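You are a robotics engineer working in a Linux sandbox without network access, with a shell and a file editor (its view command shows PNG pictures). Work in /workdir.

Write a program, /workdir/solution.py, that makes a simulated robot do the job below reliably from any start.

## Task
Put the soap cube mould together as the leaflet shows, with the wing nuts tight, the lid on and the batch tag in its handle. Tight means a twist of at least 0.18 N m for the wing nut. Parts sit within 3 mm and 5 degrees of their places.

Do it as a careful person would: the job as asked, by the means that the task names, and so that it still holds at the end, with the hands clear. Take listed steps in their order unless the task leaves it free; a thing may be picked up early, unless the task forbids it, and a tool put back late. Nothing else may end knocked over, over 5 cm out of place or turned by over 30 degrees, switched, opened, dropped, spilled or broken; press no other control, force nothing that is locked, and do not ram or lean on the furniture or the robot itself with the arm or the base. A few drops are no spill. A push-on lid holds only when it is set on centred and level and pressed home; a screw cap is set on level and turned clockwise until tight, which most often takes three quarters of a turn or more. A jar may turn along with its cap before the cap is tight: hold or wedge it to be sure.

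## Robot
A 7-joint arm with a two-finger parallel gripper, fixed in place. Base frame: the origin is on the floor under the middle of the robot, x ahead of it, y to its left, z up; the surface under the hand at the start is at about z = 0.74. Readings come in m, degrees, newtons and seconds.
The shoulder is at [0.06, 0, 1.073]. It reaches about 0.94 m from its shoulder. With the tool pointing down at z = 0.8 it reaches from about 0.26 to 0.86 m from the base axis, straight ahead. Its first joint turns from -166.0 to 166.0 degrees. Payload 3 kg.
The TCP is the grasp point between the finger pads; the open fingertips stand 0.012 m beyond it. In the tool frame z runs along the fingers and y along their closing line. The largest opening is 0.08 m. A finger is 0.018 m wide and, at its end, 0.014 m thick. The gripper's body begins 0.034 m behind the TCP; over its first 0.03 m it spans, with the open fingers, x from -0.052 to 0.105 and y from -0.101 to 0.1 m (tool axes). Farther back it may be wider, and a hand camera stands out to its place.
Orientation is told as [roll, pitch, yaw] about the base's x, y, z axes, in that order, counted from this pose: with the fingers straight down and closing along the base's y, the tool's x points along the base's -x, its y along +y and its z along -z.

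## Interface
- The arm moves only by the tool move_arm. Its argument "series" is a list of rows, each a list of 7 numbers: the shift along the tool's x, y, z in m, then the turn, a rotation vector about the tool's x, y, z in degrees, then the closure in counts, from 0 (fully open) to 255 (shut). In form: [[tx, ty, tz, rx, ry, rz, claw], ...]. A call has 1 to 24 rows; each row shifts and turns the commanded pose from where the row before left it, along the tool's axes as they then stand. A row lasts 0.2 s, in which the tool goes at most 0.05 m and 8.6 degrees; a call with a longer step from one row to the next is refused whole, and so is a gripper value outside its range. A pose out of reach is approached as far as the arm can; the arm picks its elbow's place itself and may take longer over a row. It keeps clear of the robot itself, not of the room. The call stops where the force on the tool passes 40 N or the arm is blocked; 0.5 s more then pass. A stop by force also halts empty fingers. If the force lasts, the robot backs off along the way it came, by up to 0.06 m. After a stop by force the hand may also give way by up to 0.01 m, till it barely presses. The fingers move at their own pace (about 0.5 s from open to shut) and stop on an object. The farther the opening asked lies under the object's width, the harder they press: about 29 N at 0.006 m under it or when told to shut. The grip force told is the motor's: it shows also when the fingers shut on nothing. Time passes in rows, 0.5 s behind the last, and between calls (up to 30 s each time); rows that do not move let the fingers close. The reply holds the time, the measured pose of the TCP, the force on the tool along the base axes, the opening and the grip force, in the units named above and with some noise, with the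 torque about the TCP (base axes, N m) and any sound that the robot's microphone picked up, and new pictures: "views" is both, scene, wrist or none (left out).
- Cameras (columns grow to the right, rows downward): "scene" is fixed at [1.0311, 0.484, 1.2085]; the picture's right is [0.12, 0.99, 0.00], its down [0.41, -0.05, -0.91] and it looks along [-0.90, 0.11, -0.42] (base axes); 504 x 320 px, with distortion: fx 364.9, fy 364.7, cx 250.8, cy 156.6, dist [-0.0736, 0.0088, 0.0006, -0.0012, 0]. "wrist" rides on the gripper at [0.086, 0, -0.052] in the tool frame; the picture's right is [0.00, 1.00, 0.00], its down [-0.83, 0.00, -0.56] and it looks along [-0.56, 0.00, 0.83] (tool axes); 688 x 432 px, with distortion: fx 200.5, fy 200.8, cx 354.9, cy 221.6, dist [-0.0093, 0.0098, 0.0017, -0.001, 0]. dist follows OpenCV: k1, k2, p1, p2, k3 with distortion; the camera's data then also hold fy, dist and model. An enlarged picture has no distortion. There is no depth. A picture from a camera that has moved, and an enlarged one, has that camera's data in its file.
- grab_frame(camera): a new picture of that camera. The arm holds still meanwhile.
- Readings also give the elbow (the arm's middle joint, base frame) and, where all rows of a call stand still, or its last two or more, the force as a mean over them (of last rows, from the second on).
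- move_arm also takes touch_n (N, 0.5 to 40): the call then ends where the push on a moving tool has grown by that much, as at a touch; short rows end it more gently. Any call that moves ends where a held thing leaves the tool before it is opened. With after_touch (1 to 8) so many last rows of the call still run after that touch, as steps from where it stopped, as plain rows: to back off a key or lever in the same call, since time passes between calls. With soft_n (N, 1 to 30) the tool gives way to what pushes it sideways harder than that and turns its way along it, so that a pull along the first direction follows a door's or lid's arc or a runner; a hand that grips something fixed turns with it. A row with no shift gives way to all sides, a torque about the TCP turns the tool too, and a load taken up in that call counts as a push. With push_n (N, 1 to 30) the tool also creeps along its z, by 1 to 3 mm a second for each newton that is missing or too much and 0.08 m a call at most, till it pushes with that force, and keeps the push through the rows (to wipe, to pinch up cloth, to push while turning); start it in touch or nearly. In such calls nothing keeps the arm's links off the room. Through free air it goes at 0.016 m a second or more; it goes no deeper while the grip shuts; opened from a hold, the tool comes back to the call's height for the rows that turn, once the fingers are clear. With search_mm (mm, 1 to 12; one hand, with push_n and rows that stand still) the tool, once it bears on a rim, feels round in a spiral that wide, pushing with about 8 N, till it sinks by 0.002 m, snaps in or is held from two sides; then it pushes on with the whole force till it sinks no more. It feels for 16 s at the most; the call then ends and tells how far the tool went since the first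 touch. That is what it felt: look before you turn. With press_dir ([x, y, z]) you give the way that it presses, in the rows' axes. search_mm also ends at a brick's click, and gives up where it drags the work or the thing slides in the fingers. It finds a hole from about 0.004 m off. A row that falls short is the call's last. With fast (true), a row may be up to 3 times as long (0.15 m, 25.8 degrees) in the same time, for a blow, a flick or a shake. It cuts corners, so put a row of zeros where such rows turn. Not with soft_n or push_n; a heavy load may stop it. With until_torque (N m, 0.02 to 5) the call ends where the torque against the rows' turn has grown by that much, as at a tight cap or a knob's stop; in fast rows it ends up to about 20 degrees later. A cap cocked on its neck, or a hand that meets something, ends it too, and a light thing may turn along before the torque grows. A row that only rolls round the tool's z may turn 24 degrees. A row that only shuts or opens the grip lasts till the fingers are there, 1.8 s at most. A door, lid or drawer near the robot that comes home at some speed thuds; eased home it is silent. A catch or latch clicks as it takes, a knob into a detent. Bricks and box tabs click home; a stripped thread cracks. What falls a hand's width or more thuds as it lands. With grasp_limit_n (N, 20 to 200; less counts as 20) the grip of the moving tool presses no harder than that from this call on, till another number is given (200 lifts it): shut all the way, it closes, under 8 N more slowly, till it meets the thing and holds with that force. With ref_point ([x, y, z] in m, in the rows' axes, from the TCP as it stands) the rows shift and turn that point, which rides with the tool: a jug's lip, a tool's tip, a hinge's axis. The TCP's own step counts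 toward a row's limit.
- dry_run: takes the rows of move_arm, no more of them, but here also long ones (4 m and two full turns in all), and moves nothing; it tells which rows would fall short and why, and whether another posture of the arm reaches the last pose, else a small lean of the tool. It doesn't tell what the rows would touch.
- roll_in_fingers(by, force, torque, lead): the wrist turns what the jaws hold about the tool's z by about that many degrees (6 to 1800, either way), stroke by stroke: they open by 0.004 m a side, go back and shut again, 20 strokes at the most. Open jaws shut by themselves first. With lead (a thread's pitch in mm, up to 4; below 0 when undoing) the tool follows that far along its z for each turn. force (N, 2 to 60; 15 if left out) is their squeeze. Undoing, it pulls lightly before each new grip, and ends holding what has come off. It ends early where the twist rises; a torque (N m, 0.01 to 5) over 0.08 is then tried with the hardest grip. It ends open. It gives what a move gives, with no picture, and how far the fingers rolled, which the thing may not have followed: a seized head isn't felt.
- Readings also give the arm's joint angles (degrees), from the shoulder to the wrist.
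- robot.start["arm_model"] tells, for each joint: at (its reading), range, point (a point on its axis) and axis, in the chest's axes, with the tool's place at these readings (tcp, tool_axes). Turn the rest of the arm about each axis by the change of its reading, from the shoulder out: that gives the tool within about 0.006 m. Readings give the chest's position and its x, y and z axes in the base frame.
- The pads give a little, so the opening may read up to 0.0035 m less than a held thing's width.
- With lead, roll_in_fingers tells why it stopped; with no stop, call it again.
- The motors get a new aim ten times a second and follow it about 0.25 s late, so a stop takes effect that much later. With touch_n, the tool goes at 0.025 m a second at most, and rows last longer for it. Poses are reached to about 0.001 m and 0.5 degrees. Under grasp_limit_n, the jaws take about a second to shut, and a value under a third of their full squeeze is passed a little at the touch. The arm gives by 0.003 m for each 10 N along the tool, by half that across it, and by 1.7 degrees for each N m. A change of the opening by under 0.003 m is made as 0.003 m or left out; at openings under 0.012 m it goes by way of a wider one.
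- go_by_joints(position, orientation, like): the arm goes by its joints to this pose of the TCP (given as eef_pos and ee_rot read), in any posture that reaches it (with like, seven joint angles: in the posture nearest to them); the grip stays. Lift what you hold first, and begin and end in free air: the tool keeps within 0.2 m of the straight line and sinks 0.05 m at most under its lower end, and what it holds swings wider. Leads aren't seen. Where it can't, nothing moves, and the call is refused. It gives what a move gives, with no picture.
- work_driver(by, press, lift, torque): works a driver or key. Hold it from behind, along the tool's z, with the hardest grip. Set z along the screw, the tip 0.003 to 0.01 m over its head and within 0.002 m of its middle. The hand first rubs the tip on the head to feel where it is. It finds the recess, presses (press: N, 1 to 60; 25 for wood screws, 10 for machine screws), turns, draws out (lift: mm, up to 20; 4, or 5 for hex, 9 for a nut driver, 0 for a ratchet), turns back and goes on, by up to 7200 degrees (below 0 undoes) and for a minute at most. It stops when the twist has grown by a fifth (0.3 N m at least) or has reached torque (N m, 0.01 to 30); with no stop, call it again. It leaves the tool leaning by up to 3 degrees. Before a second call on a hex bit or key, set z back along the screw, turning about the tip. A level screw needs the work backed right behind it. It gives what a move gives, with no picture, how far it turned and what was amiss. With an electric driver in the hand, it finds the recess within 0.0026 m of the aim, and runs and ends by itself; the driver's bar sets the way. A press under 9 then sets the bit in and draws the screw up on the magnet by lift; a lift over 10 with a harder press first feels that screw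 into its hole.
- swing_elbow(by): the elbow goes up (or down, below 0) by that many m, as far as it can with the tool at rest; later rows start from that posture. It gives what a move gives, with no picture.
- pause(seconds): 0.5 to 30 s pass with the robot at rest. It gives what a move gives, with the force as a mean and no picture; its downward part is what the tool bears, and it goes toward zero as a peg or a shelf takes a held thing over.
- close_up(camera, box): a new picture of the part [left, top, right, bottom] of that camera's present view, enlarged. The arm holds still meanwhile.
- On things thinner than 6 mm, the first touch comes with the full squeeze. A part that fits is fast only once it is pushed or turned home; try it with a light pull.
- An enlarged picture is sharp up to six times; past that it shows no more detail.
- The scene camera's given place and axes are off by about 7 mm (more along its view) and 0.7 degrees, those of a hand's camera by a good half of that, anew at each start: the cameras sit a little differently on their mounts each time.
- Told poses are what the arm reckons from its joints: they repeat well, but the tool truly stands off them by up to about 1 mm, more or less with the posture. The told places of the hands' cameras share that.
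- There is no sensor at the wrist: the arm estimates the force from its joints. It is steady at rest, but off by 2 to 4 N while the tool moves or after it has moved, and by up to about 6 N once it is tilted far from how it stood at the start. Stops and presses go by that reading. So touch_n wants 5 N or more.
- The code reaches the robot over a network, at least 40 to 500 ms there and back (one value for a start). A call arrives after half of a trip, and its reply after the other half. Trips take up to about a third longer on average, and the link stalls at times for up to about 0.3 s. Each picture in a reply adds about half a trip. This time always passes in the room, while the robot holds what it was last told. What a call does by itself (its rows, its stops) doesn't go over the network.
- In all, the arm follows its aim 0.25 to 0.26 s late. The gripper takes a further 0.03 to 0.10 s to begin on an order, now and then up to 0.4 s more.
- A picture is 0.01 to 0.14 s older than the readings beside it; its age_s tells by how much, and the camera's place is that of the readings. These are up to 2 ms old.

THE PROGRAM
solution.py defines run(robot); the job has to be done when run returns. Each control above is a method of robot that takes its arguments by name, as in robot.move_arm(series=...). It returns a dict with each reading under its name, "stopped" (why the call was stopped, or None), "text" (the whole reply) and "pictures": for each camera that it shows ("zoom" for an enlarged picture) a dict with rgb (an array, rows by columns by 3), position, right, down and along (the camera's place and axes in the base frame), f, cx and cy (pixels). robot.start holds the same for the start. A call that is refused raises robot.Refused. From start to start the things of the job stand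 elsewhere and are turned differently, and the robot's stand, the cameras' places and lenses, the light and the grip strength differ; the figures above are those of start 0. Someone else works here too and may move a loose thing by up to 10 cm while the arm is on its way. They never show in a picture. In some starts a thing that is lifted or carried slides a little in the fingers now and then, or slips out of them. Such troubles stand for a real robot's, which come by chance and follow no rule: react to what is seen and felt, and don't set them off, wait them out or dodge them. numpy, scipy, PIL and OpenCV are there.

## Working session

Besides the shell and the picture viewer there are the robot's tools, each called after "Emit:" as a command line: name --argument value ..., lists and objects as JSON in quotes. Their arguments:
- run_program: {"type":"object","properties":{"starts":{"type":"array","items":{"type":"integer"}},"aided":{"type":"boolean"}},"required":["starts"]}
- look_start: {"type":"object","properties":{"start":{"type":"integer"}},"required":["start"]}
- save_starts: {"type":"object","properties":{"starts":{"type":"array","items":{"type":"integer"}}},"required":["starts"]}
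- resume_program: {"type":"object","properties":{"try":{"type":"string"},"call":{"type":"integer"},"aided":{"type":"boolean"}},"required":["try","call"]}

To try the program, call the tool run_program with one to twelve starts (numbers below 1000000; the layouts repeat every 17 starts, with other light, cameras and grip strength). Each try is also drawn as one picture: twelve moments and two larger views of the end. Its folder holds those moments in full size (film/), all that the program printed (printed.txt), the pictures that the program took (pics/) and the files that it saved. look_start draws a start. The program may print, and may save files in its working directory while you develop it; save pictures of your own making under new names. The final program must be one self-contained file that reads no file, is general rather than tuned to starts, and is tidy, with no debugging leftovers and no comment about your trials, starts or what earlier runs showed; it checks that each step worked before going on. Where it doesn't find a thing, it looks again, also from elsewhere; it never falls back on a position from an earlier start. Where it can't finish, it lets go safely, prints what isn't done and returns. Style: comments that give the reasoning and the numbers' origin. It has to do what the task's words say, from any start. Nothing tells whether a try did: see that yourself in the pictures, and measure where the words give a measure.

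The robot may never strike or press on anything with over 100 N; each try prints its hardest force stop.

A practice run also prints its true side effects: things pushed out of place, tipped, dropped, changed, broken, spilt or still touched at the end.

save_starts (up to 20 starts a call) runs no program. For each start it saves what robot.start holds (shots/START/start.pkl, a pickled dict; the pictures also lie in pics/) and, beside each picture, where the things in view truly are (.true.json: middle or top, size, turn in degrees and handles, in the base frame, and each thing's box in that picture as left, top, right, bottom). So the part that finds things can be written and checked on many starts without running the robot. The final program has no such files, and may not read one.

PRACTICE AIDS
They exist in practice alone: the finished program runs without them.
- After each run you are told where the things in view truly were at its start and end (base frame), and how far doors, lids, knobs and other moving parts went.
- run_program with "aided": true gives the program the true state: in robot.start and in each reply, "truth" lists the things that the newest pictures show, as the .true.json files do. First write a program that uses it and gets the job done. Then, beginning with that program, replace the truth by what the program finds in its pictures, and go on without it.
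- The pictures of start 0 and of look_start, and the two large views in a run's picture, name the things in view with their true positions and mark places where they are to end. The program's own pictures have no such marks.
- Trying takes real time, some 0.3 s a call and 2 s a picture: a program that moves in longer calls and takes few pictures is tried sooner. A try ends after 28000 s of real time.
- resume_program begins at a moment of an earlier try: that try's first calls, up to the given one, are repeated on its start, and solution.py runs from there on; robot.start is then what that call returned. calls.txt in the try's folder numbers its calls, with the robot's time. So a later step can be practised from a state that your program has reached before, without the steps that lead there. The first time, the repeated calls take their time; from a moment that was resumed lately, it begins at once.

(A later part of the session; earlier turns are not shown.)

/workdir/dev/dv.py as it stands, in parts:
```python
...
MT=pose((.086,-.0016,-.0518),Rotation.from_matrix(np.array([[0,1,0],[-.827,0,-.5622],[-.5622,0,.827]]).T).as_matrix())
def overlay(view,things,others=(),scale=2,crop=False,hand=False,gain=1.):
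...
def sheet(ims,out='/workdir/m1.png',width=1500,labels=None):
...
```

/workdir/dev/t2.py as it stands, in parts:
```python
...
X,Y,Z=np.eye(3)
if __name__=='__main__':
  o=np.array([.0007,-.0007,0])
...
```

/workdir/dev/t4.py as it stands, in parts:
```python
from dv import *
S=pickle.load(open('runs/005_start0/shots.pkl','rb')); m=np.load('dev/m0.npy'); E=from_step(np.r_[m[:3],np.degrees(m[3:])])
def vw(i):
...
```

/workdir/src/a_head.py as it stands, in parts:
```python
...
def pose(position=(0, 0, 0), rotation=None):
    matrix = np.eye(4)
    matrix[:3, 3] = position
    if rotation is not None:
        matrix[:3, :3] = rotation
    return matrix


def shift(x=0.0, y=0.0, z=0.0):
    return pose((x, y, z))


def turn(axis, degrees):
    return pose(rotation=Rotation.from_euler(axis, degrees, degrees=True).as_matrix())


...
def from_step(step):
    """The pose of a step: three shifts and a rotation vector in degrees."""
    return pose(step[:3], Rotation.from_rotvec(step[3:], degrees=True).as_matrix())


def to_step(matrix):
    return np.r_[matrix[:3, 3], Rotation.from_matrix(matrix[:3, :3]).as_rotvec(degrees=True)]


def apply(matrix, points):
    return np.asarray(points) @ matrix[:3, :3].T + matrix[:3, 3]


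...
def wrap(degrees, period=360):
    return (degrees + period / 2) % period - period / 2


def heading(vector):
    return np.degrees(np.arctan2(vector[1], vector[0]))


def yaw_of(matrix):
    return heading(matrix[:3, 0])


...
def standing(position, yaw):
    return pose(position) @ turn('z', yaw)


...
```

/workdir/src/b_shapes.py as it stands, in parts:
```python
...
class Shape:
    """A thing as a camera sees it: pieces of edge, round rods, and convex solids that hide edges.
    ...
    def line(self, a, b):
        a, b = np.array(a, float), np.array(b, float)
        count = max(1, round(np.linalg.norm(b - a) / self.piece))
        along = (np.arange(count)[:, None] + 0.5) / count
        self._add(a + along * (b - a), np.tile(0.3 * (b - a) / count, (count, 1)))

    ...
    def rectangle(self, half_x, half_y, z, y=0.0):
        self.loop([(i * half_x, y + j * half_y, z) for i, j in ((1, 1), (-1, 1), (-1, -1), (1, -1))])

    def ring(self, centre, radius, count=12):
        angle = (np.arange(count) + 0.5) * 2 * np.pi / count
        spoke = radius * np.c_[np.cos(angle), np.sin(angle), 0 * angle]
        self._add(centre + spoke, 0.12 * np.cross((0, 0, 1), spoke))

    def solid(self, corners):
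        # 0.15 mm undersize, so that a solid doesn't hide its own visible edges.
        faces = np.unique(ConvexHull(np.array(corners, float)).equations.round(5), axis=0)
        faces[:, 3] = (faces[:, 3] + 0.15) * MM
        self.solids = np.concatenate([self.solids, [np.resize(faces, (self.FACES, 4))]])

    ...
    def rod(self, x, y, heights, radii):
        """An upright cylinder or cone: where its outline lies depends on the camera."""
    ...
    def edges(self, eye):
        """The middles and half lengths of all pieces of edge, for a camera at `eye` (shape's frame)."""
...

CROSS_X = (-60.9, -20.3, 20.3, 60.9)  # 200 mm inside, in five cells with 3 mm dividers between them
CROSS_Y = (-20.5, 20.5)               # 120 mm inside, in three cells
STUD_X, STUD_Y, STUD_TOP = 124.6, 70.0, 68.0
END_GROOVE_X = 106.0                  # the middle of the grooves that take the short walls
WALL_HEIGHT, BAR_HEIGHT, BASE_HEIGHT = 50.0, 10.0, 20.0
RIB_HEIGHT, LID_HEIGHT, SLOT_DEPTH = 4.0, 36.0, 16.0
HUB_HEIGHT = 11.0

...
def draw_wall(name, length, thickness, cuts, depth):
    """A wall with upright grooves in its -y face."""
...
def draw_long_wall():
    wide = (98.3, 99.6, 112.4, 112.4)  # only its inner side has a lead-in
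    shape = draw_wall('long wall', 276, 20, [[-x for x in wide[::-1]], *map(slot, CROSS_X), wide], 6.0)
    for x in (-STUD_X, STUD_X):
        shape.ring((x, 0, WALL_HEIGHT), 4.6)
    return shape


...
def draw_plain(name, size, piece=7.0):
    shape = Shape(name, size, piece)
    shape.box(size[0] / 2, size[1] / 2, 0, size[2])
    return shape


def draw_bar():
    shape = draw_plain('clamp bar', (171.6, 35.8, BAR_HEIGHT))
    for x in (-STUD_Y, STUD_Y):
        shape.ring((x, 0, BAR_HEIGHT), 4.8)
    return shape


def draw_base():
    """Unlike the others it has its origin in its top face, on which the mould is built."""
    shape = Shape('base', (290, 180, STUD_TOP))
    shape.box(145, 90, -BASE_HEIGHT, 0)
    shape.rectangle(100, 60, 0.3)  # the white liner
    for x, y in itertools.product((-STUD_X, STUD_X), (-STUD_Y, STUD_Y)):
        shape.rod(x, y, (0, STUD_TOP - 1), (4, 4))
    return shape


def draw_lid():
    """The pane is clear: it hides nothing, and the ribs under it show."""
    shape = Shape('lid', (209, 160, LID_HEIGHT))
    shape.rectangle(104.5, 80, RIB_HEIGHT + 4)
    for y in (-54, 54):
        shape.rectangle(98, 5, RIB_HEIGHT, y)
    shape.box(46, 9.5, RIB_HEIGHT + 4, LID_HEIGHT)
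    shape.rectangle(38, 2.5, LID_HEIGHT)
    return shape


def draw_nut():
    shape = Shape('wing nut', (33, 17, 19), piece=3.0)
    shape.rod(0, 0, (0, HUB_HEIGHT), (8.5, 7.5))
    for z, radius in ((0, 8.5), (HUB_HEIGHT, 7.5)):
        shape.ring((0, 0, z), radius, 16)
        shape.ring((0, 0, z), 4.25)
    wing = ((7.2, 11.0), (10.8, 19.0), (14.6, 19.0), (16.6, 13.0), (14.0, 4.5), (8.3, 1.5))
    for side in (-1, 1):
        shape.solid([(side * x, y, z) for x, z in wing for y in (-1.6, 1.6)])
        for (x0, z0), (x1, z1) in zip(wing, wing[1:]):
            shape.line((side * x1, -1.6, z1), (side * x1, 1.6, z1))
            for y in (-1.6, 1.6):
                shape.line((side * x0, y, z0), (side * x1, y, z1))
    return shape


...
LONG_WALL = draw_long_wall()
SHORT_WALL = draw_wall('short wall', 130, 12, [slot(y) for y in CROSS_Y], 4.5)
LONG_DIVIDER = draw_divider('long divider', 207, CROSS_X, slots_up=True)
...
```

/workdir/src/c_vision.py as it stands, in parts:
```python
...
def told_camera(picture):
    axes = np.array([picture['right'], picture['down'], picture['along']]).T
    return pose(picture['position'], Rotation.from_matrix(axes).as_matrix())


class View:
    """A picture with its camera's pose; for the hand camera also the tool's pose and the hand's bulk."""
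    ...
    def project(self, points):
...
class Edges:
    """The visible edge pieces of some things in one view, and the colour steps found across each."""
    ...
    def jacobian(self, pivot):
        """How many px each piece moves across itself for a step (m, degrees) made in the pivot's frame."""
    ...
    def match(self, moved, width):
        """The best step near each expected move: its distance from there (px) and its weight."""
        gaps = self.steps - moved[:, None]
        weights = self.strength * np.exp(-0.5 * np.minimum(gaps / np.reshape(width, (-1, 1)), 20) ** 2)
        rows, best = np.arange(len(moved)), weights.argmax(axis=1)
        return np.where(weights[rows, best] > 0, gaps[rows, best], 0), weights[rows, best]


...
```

View /workdir/m2.png

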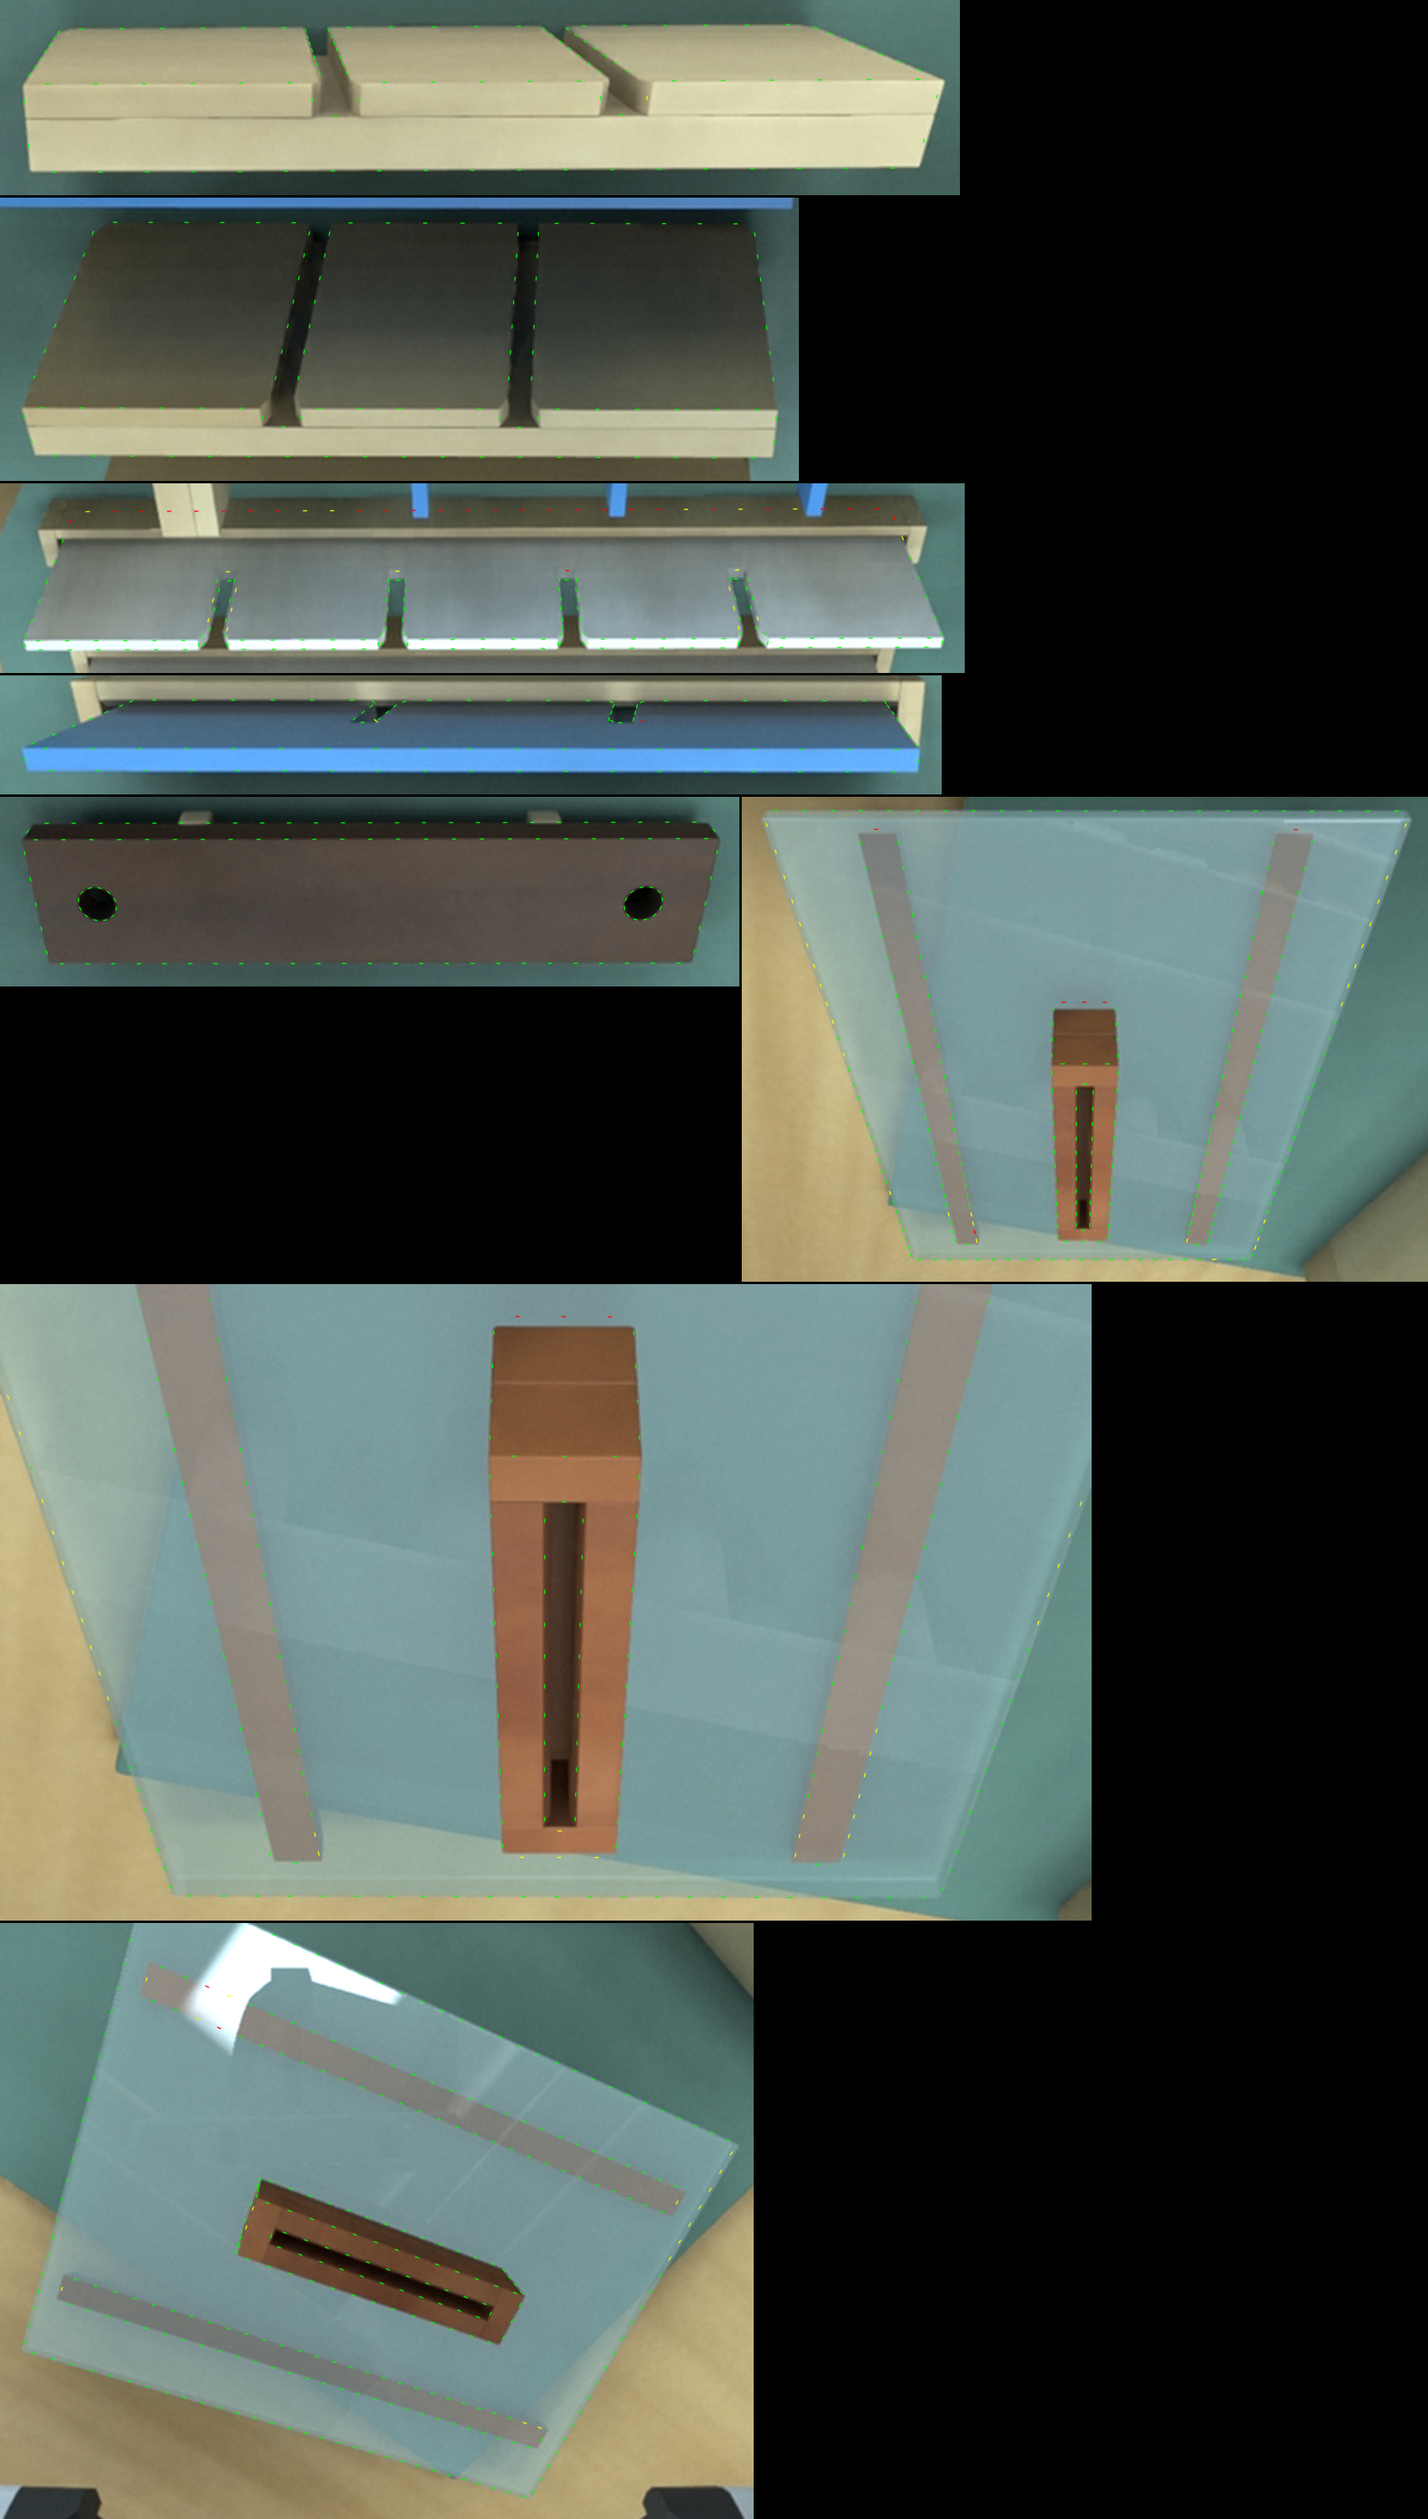

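View /workdir/m3.png

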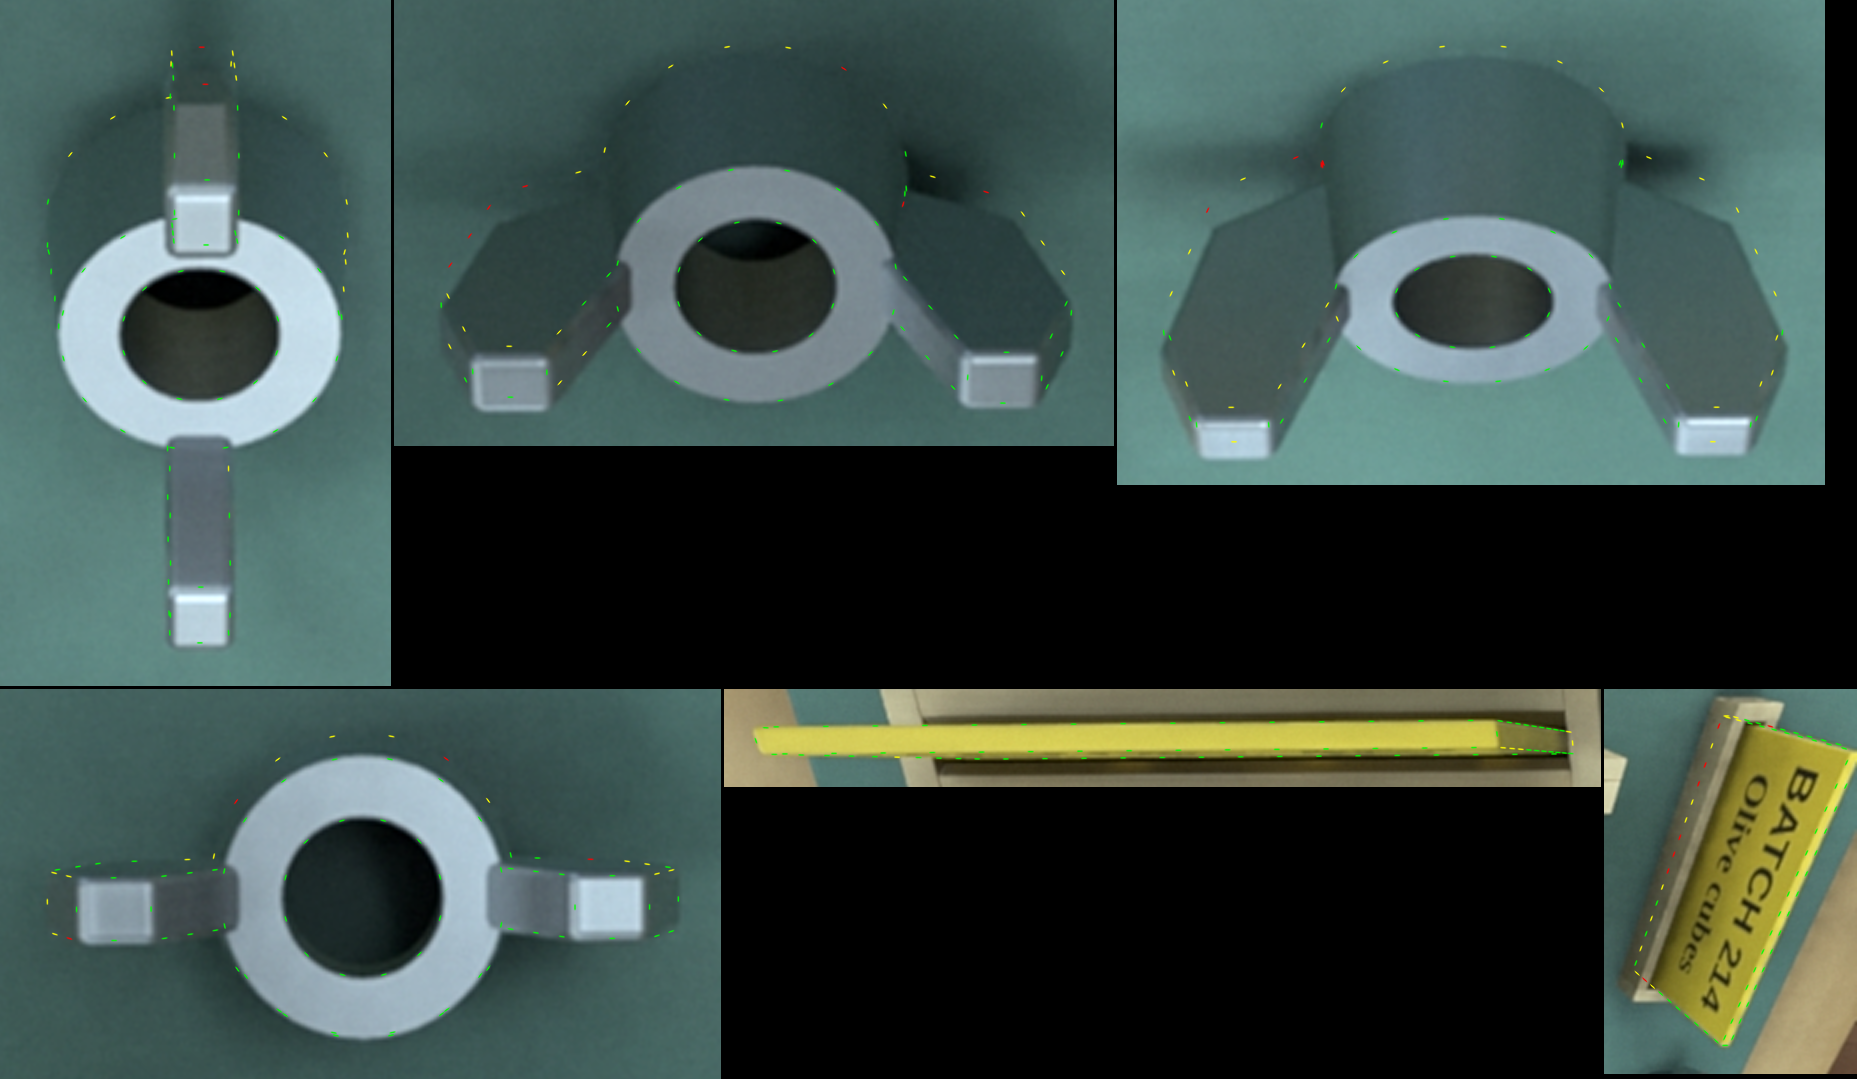

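```bash
cd /workdir; cat > dev/dims.py <<'EOF'
from dv import *
def fitdims(make,p0,T0,views,others=(),names=None,slacks=(1.2,.8,.5,.3,.25,.2),vn=(.3,.08),zsig=.5,tsig=.5,psig=1.5):
    """make(params)->Shape ; shared pose + small per-view pose noise"""
    p=np.array(p0,float); nv=len(views); x=np.r_[p,np.zeros(6+6*nv)]; k=len(p)
    sc=np.array([MM]*3+[1]*3)
    def place(x,i): return T0@from_step(x[k:k+6]*sc)@from_step(x[k+6+6*i:k+12+6*i]*sc)
    sig=np.r_[np.full(k,psig),3,3,zsig,tsig,tsig,3,np.tile([vn[0]]*3+[vn[1]]*3,nv)]; x0=x.copy()
    for sl in slacks:
        sh=make(x[:k]); shs=[make(x[:k]+1e-3*np.eye(k)[j]) for j in range(k)]
        N=np.diag(sig**-2.); b=-(x-x0)/sig**2; ws=[]
        for i,v in enumerate(views):
            T=place(x,i); e=Edges(v,[(sh,T)],others,3*sl*MM)
            if not len(e.points): continue
            eye=apply(inv(T),v.eye); P=sh.edges(eye)[0]; W=apply(T,P)
            idx=np.array([np.argmin(((W-q)**2).sum(1)) for q in e.points])
            J=np.zeros((len(idx),len(x)))
            for j in range(k):
                Q=shs[j].edges(eye)[0]
                if len(Q)==len(P): J[:,j]=((v.project(apply(T,Q[idx]))-e.pixels)*e.normals).sum(1)/1e-3
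            Jp=e.jacobian(T)*sc; J[:,k:k+6]=Jp; J[:,k+6+6*i:k+12+6*i]=Jp
            g,w=e.match(np.zeros(len(idx)),np.hypot(.8,sl*MM/e.pixel_size)); ws.append(w.mean()); w=w/(.3**2+(.07*MM/e.pixel_size)**2)
            N+=(J.T*w)@J; b+=(J.T*w)@g
        x+=np.linalg.solve(N,b)
    sd=np.sqrt(np.diag(np.linalg.inv(N)))
    print(' '.join(f'{n}={a:.2f}({s:.2f})' for n,a,s in zip(names or range(k),x[:k],sd)),'| pose',x[k:k+6],'sup',np.array(ws))
    return make(x[:k]),[place(x,i) for i in range(nv)]
def nut(p):
    H,rb,rt,ri,t,x0,x1,x2,x3,x4,z3,z4,z5,top=p
    shape = Shape('wing nut', (33, 17, 19), piece=2.0)
    shape.rod(0, 0, (0, H), (rb, rt))
    for z, radius in ((0, rb), (H, rt)):
        shape.ring((0, 0, z), radius, 16); shape.ring((0, 0, z), ri)
    wing = ((x0, H), (x1, top), (x2, top), (x3, z3), (x4, z4), (8.0, z5))
    for side in (-1, 1):
        shape.solid([(side * x, y, z) for x, z in wing for y in (-t, t)])
        for (a, b), (c, d) in zip(wing, wing[1:]):
            shape.line((side * c, -t, d), (side * c, t, d))
            for y in (-t, t): shape.line((side * a, y, b), (side * c, y, d))
    return shape
def lid(p):
    L,W,z0,z1,rl,ri,ro,hl,hw,sl,sw=p
    s=Shape('lid',(209,160,36)); s.rectangle(L,W,z1); s.rectangle(L,W,z0)
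    for y in (-1,1): s.rectangle(rl,(ro-ri)/2,z0,y*(ro+ri)/2)
    s.box(hl,hw,z1,36); s.rectangle(sl,sw,36); return s
def wall(p):
    L,T,a,b,w,mo,g0,g1,g2,d,hx,hr=p
    sl=lambda x:(x-mo,x-w,x+w,x+mo); wide=(g0,g1,g2,g2)
    s=draw_wall('w',L,T,[[-x for x in wide[::-1]],*map(sl,(-b,-a,a,b)),wide],d)
    for x in (-hx,hx): s.ring((x,0,50),hr)
    return s
def swall(p):
    L,T,a,w,mo,d=p; sl=lambda x:(x-mo,x-w,x+w,x+mo)
    return draw_wall('w',L,T,[sl(-a),sl(a)],d)
def base(p):
    a,b,h,lx,ly,lz,sx,sy,r,top,rt=p
    s=Shape('base',(290,180,68)); s.box(a,b,-h,0); s.rectangle(lx,ly,lz)
    for x,y in itertools.product((-sx,sx),(-sy,sy)): s.rod(x,y,(0,top-1),(r,r)); s.ring((x,y,top),rt,8)
    return s
def bar(p):
    s=draw_plain('b',p[:3])
    for x in (-p[3],p[3]): s.ring((x,0,p[2]),p[4])
    return s
if __name__=='__main__':
    S=pickle.load(open('runs/005_start0/shots.pkl','rb')); m=np.load('dev/m0.npy'); E=from_step(np.r_[m[:3],np.degrees(m[3:])])
    def vw(i):
        c=told_camera(S[i]['pic']); return View(S[i]['pic'],c@E,c@inv(MT),.08)
    st=lambda p,y: standing(np.array(p)+[.0007,-.0007,-.0002],y)
    V=[vw(i) for i in (29,30,31,32)]
    sh,P=fitdims(nut,[10,8.3,7.5,4.25,1.7,6.8,10.7,14.7,16.7,14,13,5.5,2,19],st((.452,.469,.749),166),V,names='H,rb,rt,ri,t,x0,x1,x2,x3,x4,z3,z4,z5,top'.split(','),vn=(.2,.05),zsig=.1)
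    ims=[overlay(v,[(sh,T)],crop=True,gain=1.4) for v,T in zip(V,P)]
    V=[vw(i) for i in (15,16,17,18)]
    sh,P=fitdims(lid,[104.5,80,5,9,98,49,59,46,9.5,38,2.5],st((-.167,.719,.749),17.8),V,names='L,W,z0,z1,rl,ri,ro,hl,hw,sl,sw'.split(','))
    ims+=[overlay(V[1],[(sh,P[1])],crop=True,gain=1.3,scale=1.5)]
    fitdims(wall,[276,20,20.3,60.9,2,3.3,98.3,99.6,112.4,6,124.6,4.6],st((-.115,.565,.749),0),[vw(i) for i in (6,7,8,9)],names='L,T,a,b,w,mo,g0,g1,g2,d,hx,hr'.split(','),zsig=.1)
    fitdims(wall,[276,20,20.3,60.9,2,3.3,98.3,99.6,112.4,6,124.6,4.6],st((-.115,.51,.749),180),[vw(i) for i in (6,7,8,9)],[(LONG_WALL,st((-.115,.565,.749),0))],names='L,T,a,b,w,mo,g0,g1,g2,d,hx,hr'.split(','),zsig=.1)
    fitdims(swall,[130,12,20.5,2,3.3,4.5],st((.565,.605,.749),90),[vw(i) for i in (28,27,24)],names='L,T,a,w,mo,d'.split(','))
    fitdims(swall,[130,12,20.5,2,3.3,4.5],st((.52,.605,.749),-90),[vw(i) for i in (23,28,27,24)],names='L,T,a,w,mo,d'.split(','))
    V=[vw(i) for i in (0,1,2,3,4,5)]
    sh,P=fitdims(base,[145,90,20,100,60,.3,124.6,70,4,68,3.3],st((.165,.67,.769),0),V,names='a,b,h,lx,ly,lz,sx,sy,r,top,rt'.split(','))
    ims+=[overlay(V[1],[(sh,P[1])],gain=1.3,scale=3)[:200,380:700]]
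    fitdims(bar,[171.6,35.8,10,70,4.8],st((.165,.473,.757),0),[vw(i) for i in (19,20,2)],names='L,W,H,hx,r'.split(','))
    sheet(ims,'m1.png',1500)
EOF
python3 dev/dims.py
```

```text
H=10.22(0.06) rb=8.33(0.03) rt=7.51(0.02) ri=4.27(0.01) t=1.71(0.01) x0=6.71(0.04) x1=10.62(0.02) x2=14.36(0.02) x3=16.45(0.03) x4=13.84(0.07) z3=14.46(0.09) z4=6.24(0.12) z5=3.27(0.12) top=19.03(0.07) | pose [ 0.4   0.07 -0.02 -0.38 -0.64  0.81] sup [0.73 0.74 0.78 0.68]
L=104.40(0.17) W=79.80(0.13) z0=5.88(0.07) z1=9.85(0.07) rl=98.13(0.18) ri=48.39(0.08) ro=58.22(0.09) hl=45.91(0.08) hw=9.53(0.02) sl=37.94(0.08) sw=2.66(0.02) | pose [ 0.18  0.52  0.55 -0.15  0.01 -0.03] sup [0.68 0.67 0.69 0.75]
L=275.66(0.25) T=20.01(0.03) a=20.36(0.06) b=61.08(0.08) w=2.05(0.06) mo=3.22(0.03) g0=98.07(0.11) g1=97.50(0.26) g2=112.59(0.11) d=5.94(0.04) hx=124.57(0.12) hr=4.57(0.02) | pose [ 0.23  0.15  0.02 -0.24 -0.09  0.  ] sup [0.75 0.91 0.89 0.92]
L=276.48(0.24) T=19.99(0.04) a=20.38(0.04) b=61.16(0.06) w=2.04(0.02) mo=3.29(0.04) g0=98.42(0.10) g1=99.65(0.09) g2=112.89(0.10) d=5.92(0.06) hx=124.92(0.13) hr=4.38(0.04) | pose [-0.21  0.22 -0.05  0.38  0.11  0.03] sup [0.74 0.89 0.88 0.88]
L=130.00(1.50) T=11.70(0.02) a=20.47(0.02) w=2.04(0.02) mo=3.40(0.04) d=4.45(0.05) | pose [ 0.08 -0.02  0.38  0.    0.12  0.01] sup [0.93 0.91 0.88]
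L=129.71(0.12) T=11.72(0.03) a=20.56(0.03) w=2.05(0.02) mo=3.34(0.03) d=4.46(0.06) | pose [-0.05 -0.19  0.25 -0.01 -0.03 -0.  ] sup [0.93 0.92 0.91 0.89]
a=144.70(0.11) b=89.78(0.07) h=16.69(0.12) lx=100.20(0.08) ly=60.20(0.05) lz=0.85(0.04) sx=124.54(0.10) sy=70.03(0.06) r=4.04(0.01) top=68.61(0.08) rt=3.00(0.02) | pose [ 0.14 -0.02 -0.19 -0.08 -0.06  0.01] sup [0.84 0.89 0.92 0.92 0.85 0.88]
L=171.96(0.24) W=35.75(0.06) H=9.64(0.10) hx=70.08(0.10) r=4.76(0.02) | pose [0.02 0.04 0.15 0.27 0.12 0.01] sup [0.92 0.89 0.75]
```

View /workdir/m1.png

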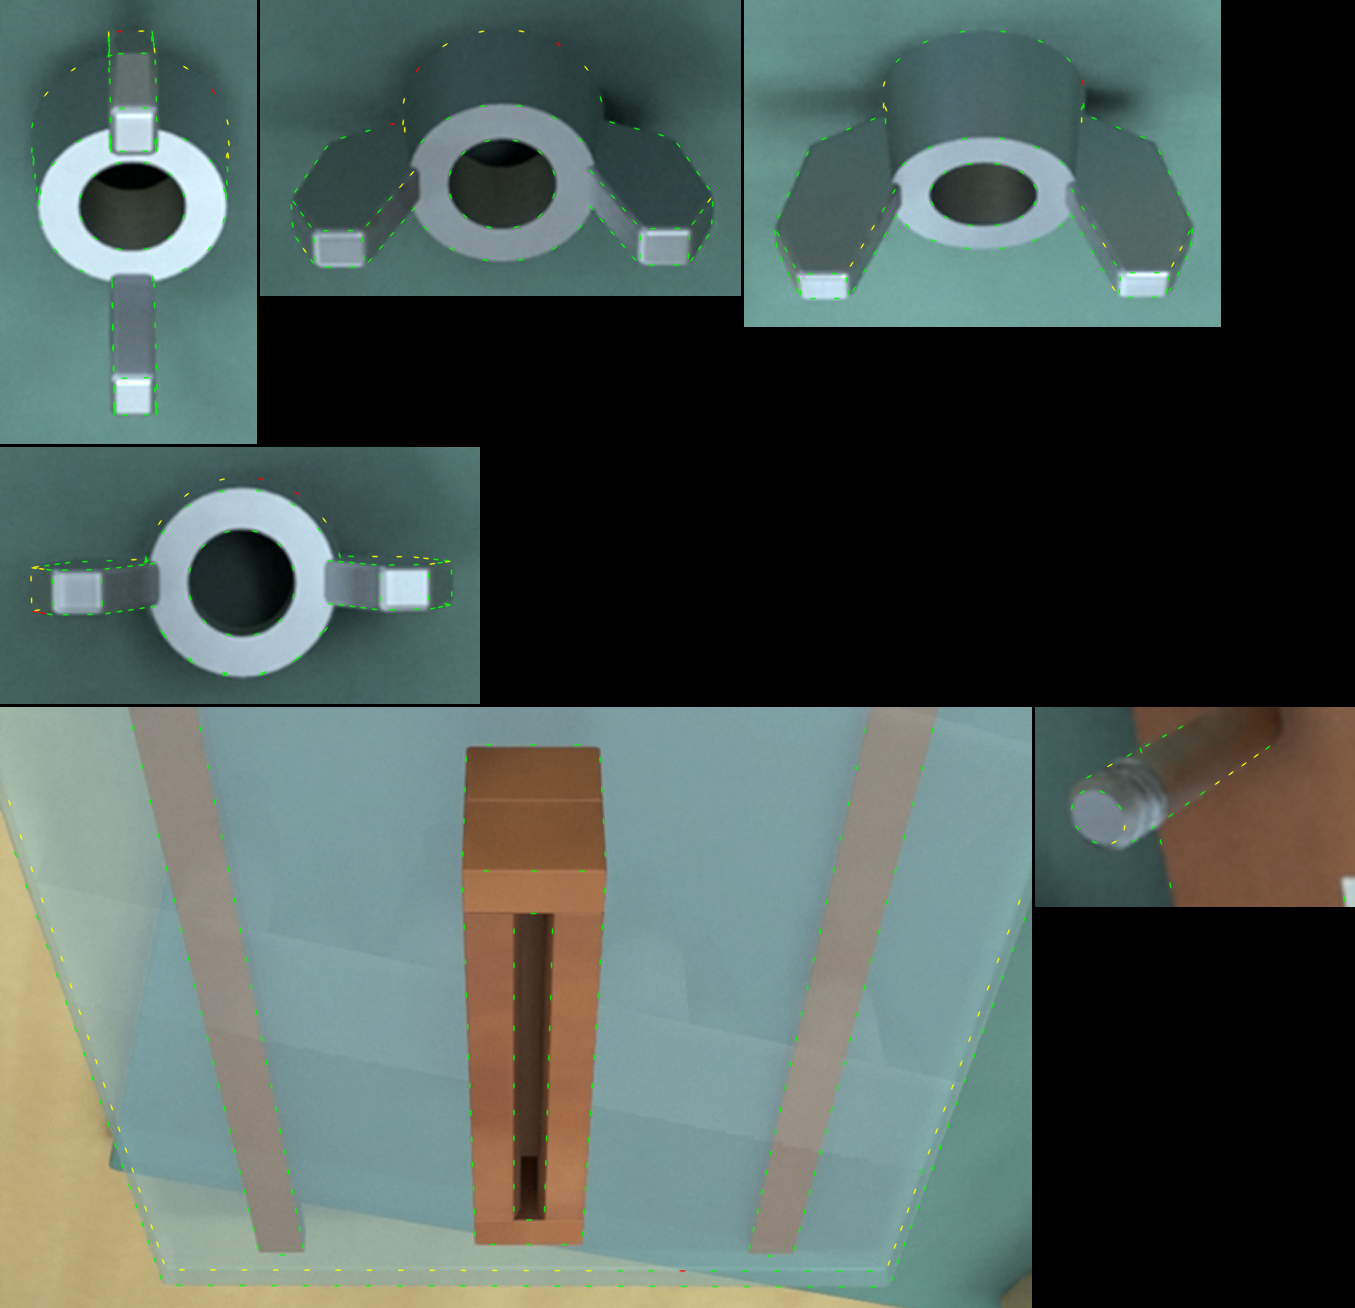

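```bash
cd /workdir; python3 - <<'EOF'
import re
p='src/b_shapes.py'; s=open(p).read()
s=s.replace("CROSS_X = (-60.9, -20.3, 20.3, 60.9)  # 200 mm inside, in five cells with 3 mm dividers between them","CROSS_X = (-61.1, -20.4, 20.4, 61.1)  # where the short dividers stand: five cells along the mould")
s=s.replace("CROSS_Y = (-20.5, 20.5)               # 120 mm inside, in three cells","CROSS_Y = (-20.5, 20.5)               # where the long dividers stand: three cells across it")
s=s.replace("124.6, 70.0, 68.0","124.7, 70.0, 68.5").replace("END_GROOVE_X = 106.0 ","END_GROOVE_X = 106.2 ")
s=s.replace("RIB_HEIGHT, LID_HEIGHT, SLOT_DEPTH = 4.0,","RIB_HEIGHT, LID_HEIGHT, SLOT_DEPTH = 6.0,").replace("HUB_HEIGHT = 11.0","HUB_HEIGHT = 10.1")
s=s.replace("(98.3, 99.6, 112.4, 112.4)","(98.3, 99.6, 112.75, 112.75)")
s=s.replace("'short wall', 130, 12,","'short wall', 129.7, 11.7,")
s=s.replace("(171.6, 35.8, BAR_HEIGHT)","(172, 35.8, BAR_HEIGHT)")
s=s.replace("shape.box(145, 90, -BASE_HEIGHT, 0)\n    shape.rectangle(100, 60, 0.3)","shape.box(144.8, 89.8, -16.5, 0)\n    shape.rectangle(100.15, 60.15, 0.7)")
s=s.replace("        shape.rod(x, y, (0, STUD_TOP - 1), (4, 4))\n","        shape.rod(x, y, (0, STUD_TOP - 1), (4, 4))\n        shape.ring((x, y, STUD_TOP), 3, 8)\n")
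s=s.replace("""    shape.rectangle(104.5, 80, RIB_HEIGHT + 4)
    for y in (-54, 54):
        shape.rectangle(98, 5, RIB_HEIGHT, y)""","""    for z in (RIB_HEIGHT, RIB_HEIGHT + 4):
        shape.rectangle(104.5, 79.9, z)
    for y in (-53.4, 53.4):
        shape.rectangle(98.2, 4.9, RIB_HEIGHT, y)""").replace("shape.rectangle(38, 2.5, LID_HEIGHT)","shape.rectangle(38, 2.65, LID_HEIGHT)")
s=s.replace("(0, HUB_HEIGHT), (8.5, 7.5))","(0, HUB_HEIGHT), (8.3, 7.5))").replace("((0, 8.5), (HUB","((0, 8.3), (HUB")
s=s.replace("((7.2, 11.0), (10.8, 19.0), (14.6, 19.0), (16.6, 13.0), (14.0, 4.5), (8.3, 1.5))","((6.7, HUB_HEIGHT), (10.6, 19.0), (14.4, 19.0), (16.5, 14.4), (13.8, 6.2), (8.0, 3.2))").replace("1.6","1.7")
open(p,'w').write(s)
EOF
cat > src/d_arm.py <<'EOF'

# ---------------------------------------------------------------------------------------- the arm

class Trouble(Exception):
    """A step that didn't work."""


def tool_pose(position, yaw):
    """The tool pointing straight down; its hand camera then looks along `yaw`."""
    return standing(position, yaw) @ DOWN


def tool_yaw(tool):
    return yaw_of(tool @ DOWN)


class Arm:
    """Motion in the base frame, and the cameras' pictures as views."""
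    ROW_SHIFT, ROW_TURN = 0.045, 8.0  # a little under what a row may do
    WIDEST = 0.08

    def __init__(self, robot):
        self.robot, self.claw = robot, 0
        self._read(robot.start)
        self.aim = self.tool  # the commanded pose, from which the rows count
        model = robot.start['arm_model']
        self.shoulder = np.array(robot.start['chest position']) + model['point'][0]
        self.wrist_range = model['range'][6]
        self.lens = robot.start['pictures']['wrist']
        self.told_mount = inv(self.tool) @ told_camera(self.lens)
        self.mount = self.told_mount  # the hand camera in the tool's frame; calibrated later

    def _read(self, reply):
        self.tool = pose(reply['eef_pos'], Rotation.from_euler('xyz', reply['ee_rot'], degrees=True).as_matrix()) @ DOWN
        self.force, self.torque = np.array(reply['wrist_force']), np.array(reply['wrist_torque'])
        self.opening, self.joints = reply['gripper_width'], np.array(reply['joint angles'])
        self.reply = reply
        if reply['stopped']:
            self.aim = self.tool
        return reply['stopped']

    def call(self, control, **arguments):
        try:
            return getattr(self.robot, control)(**arguments)
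        except self.robot.Refused as refusal:
            raise Trouble(f'{control} was refused: {refusal}') from None

    # Motion

    def wrist_angle(self, tool):
        """The last joint's angle with the elbow straight up, within the turn that centres on its range."""
        middle = np.mean(self.wrist_range)
        return middle + wrap(heading(tool[:3, 3] - self.shoulder) - tool_yaw(tool) - middle)

    def wrist_room(self, tool):
        """Degrees that the last joint has left to its nearer stop."""
        angle = self.wrist_angle(tool)
        return min(angle - self.wrist_range[0], self.wrist_range[1] - angle)

    def fly(self, target):
        """A move through free air, by the joints; it always ends with the elbow up."""
        like = [heading(target[:3, 3] - self.shoulder), 25, 0, 105, 0, 50, self.wrist_angle(target)]
        orientation = Rotation.from_matrix((target @ DOWN)[:3, :3]).as_euler('xyz', degrees=True)
        reply = self.call('go_by_joints', position=target[:3, 3].tolist(), orientation=orientation.tolist(),
                          like=[float(angle) for angle in like])
        self.aim = target
        return self._read(reply)

    def rows(self, steps, **options):
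        """Runs steps that count in the tool's own frame. Returns why the arm stopped, if it did."""
        for first in range(0, len(steps), 24):
            batch = steps[first:first + 24]
            reply = self.call('move_arm', series=[[*map(float, step), self.claw] for step in batch], **options)
            for step in batch:
                self.aim = self.aim @ from_step(step)
            if self._read(reply):
                return reply['stopped']
        return None

    def move(self, target, speed=0.15, rest=0, **options):
        """A straight move. Rows of rest at its end let the arm settle from 0.7 mm to 0.3 mm."""
        whole = to_step(inv(self.aim) @ target)
        count = int(max(1, np.ceil(np.linalg.norm(whole[:3]) / min(self.ROW_SHIFT, 0.2 * speed)),
                        np.ceil(np.linalg.norm(whole[3:]) / self.ROW_TURN)))
        path = [from_step(whole * k / count) for k in range(count + 1)]
        steps = [to_step(inv(a) @ b) for a, b in zip(path, path[1:])]
        return self.rows(steps + [np.zeros(6)] * rest, **options)

    def jaws(self, opening, **options):
        self.claw = int(np.clip(round(255 * (1 - opening / self.WIDEST)), 0, 255))
        self.rows([np.zeros(6)], **options)

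    # Pictures

    def view_of(self, picture):
        tool = told_camera(picture) @ inv(self.told_mount)
        return View(picture, tool @ self.mount, tool, self.opening)

    def look(self, points=None, most=6.0):
        """A picture of the hand camera, enlarged as far as it still shows these points."""
        if points is None:
            return self.view_of(self.call('grab_frame', camera='wrist')['pictures']['wrist'])
        whole = View(self.lens, self.tool @ self.mount)
        pixels = np.clip(whole.project(points), 0, whole.extent)
        low, high = pixels.min(axis=0), pixels.max(axis=0)
        half = whole.extent / 2 * np.clip(np.max((high - low + 12) / whole.extent), 1 / most, 1)
        middle = np.clip((low + high) / 2, half, whole.extent - half)
        box = np.r_[middle - half, middle + half].tolist()
        return self.view_of(self.call('close_up', camera='wrist', box=box)['pictures']['zoom'])

    def look_from_room(self):
        picture = self.call('grab_frame', camera='scene')['pictures']['scene']
        return View(picture, told_camera(picture))

    def viewpoint(self, point, yaw, away, lean=0.0, slant=20.0):
        """The tool's pose from which the hand camera sees a point `slant` degrees ahead of straight down."""
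        tool = turn('z', yaw) @ turn('y', lean) @ DOWN
        sight = (turn('z', yaw) @ turn('y', -slant))[:3, :3] @ (0, 0, -away)
        return shift(*(point - sight - tool[:3, :3] @ self.mount[:3, 3])) @ tool

EOF
cat > dev/rec.py <<'EOF'

# ---- development recorder (not part of the final program)
import pickle as _pk, traceback as _tb
class Recorder:
    def __init__(s,robot):
        s.r=robot; s.Refused=robot.Refused; s.start=robot.start; s.log=[('start',{},s._strip(robot.start))]
    def _strip(s,rep):
        d=dict(rep); d['pictures']={k:{a:b for a,b in p.items() if a!='rgb'} for k,p in rep.get('pictures',{}).items()}; return d
    def __getattr__(s,name):
        def f(**k):
            try: rep=getattr(s.r,name)(**k)
            except s.r.Refused as e:
                s.log.append((name,k,{'refused':str(e)})); raise
            s.log.append((name,k,s._strip(rep))); return rep
        return f
    def save(s): _pk.dump(s.log,open('rec.pkl','wb'))
_REC=None
def dbg(*a):
    np.set_printoptions(precision=2,suppress=True,linewidth=200)
    print(f'[{len(_REC.log)-1 if _REC else 0}]',*a)
def mmdeg(step): return np.array(step)*[1e3,1e3,1e3,1,1,1]
_inner=run
def run(robot):
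    global _REC
    _REC=Recorder(robot)
    try: _inner(_REC)
    finally: _REC.save()
EOF
cat > dev/build.py <<'EOF'
"""build.py [extra.py] : dev build (with recorder); build.py --final : clean build"""
import sys,glob,re
src=''.join(open(f).read() for f in sorted(glob.glob('/workdir/src/*.py')))
if '--final' in sys.argv:
    out=[l for l in src.split('\n') if not l.strip().startswith('dbg(')]
    src='\n'.join(out).rstrip('\n')+'\n'
else:
    for f in sys.argv[1:]: src+='\n'+open(f).read()
    src+=open('/workdir/dev/rec.py').read()
compile(src,'solution.py','exec'); open('/workdir/solution.py','w').write(src)
EOF
cat > dev/x_survey.py <<'EOF'
def run(robot):
    arm=Arm(robot)
    b=[t for t in robot.start['truth'] if t['name']=='cube mould base'][0]
    M=standing((*b['centre'][:2],.769),b['yaw']); y0=b['yaw']
    def shot(p,yaw,away,lean,slant,half):
        T=arm.viewpoint(apply(M,p),y0+yaw,away,lean,slant)
        try: arm.fly(T)
        except Trouble as e: print('X',p,yaw,str(e)[:100]); return
        arm.rows([np.zeros(6)])
        arm.look(apply(M,np.array(p)+[(i*half[0],j*half[1],0) for i in(-1,1) for j in (-1,1)]))
    for yaw,lean,slant in ((90,0,20),(90,-18,40),(0,0,20),(0,20,0),(180,20,0),(180,0,20)):
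        shot((0,0,0),yaw,.24,lean,slant,(.15,.1))
    for x in (-.32,0,.32):
        for yaw in ((180,90,0) if x else (0,90,180)):
            shot((x,-.08,0),yaw,.3,12,8,(.2,.2))
EOF
python3 dev/build.py dev/x_survey.py
```

```text
(no output)
```

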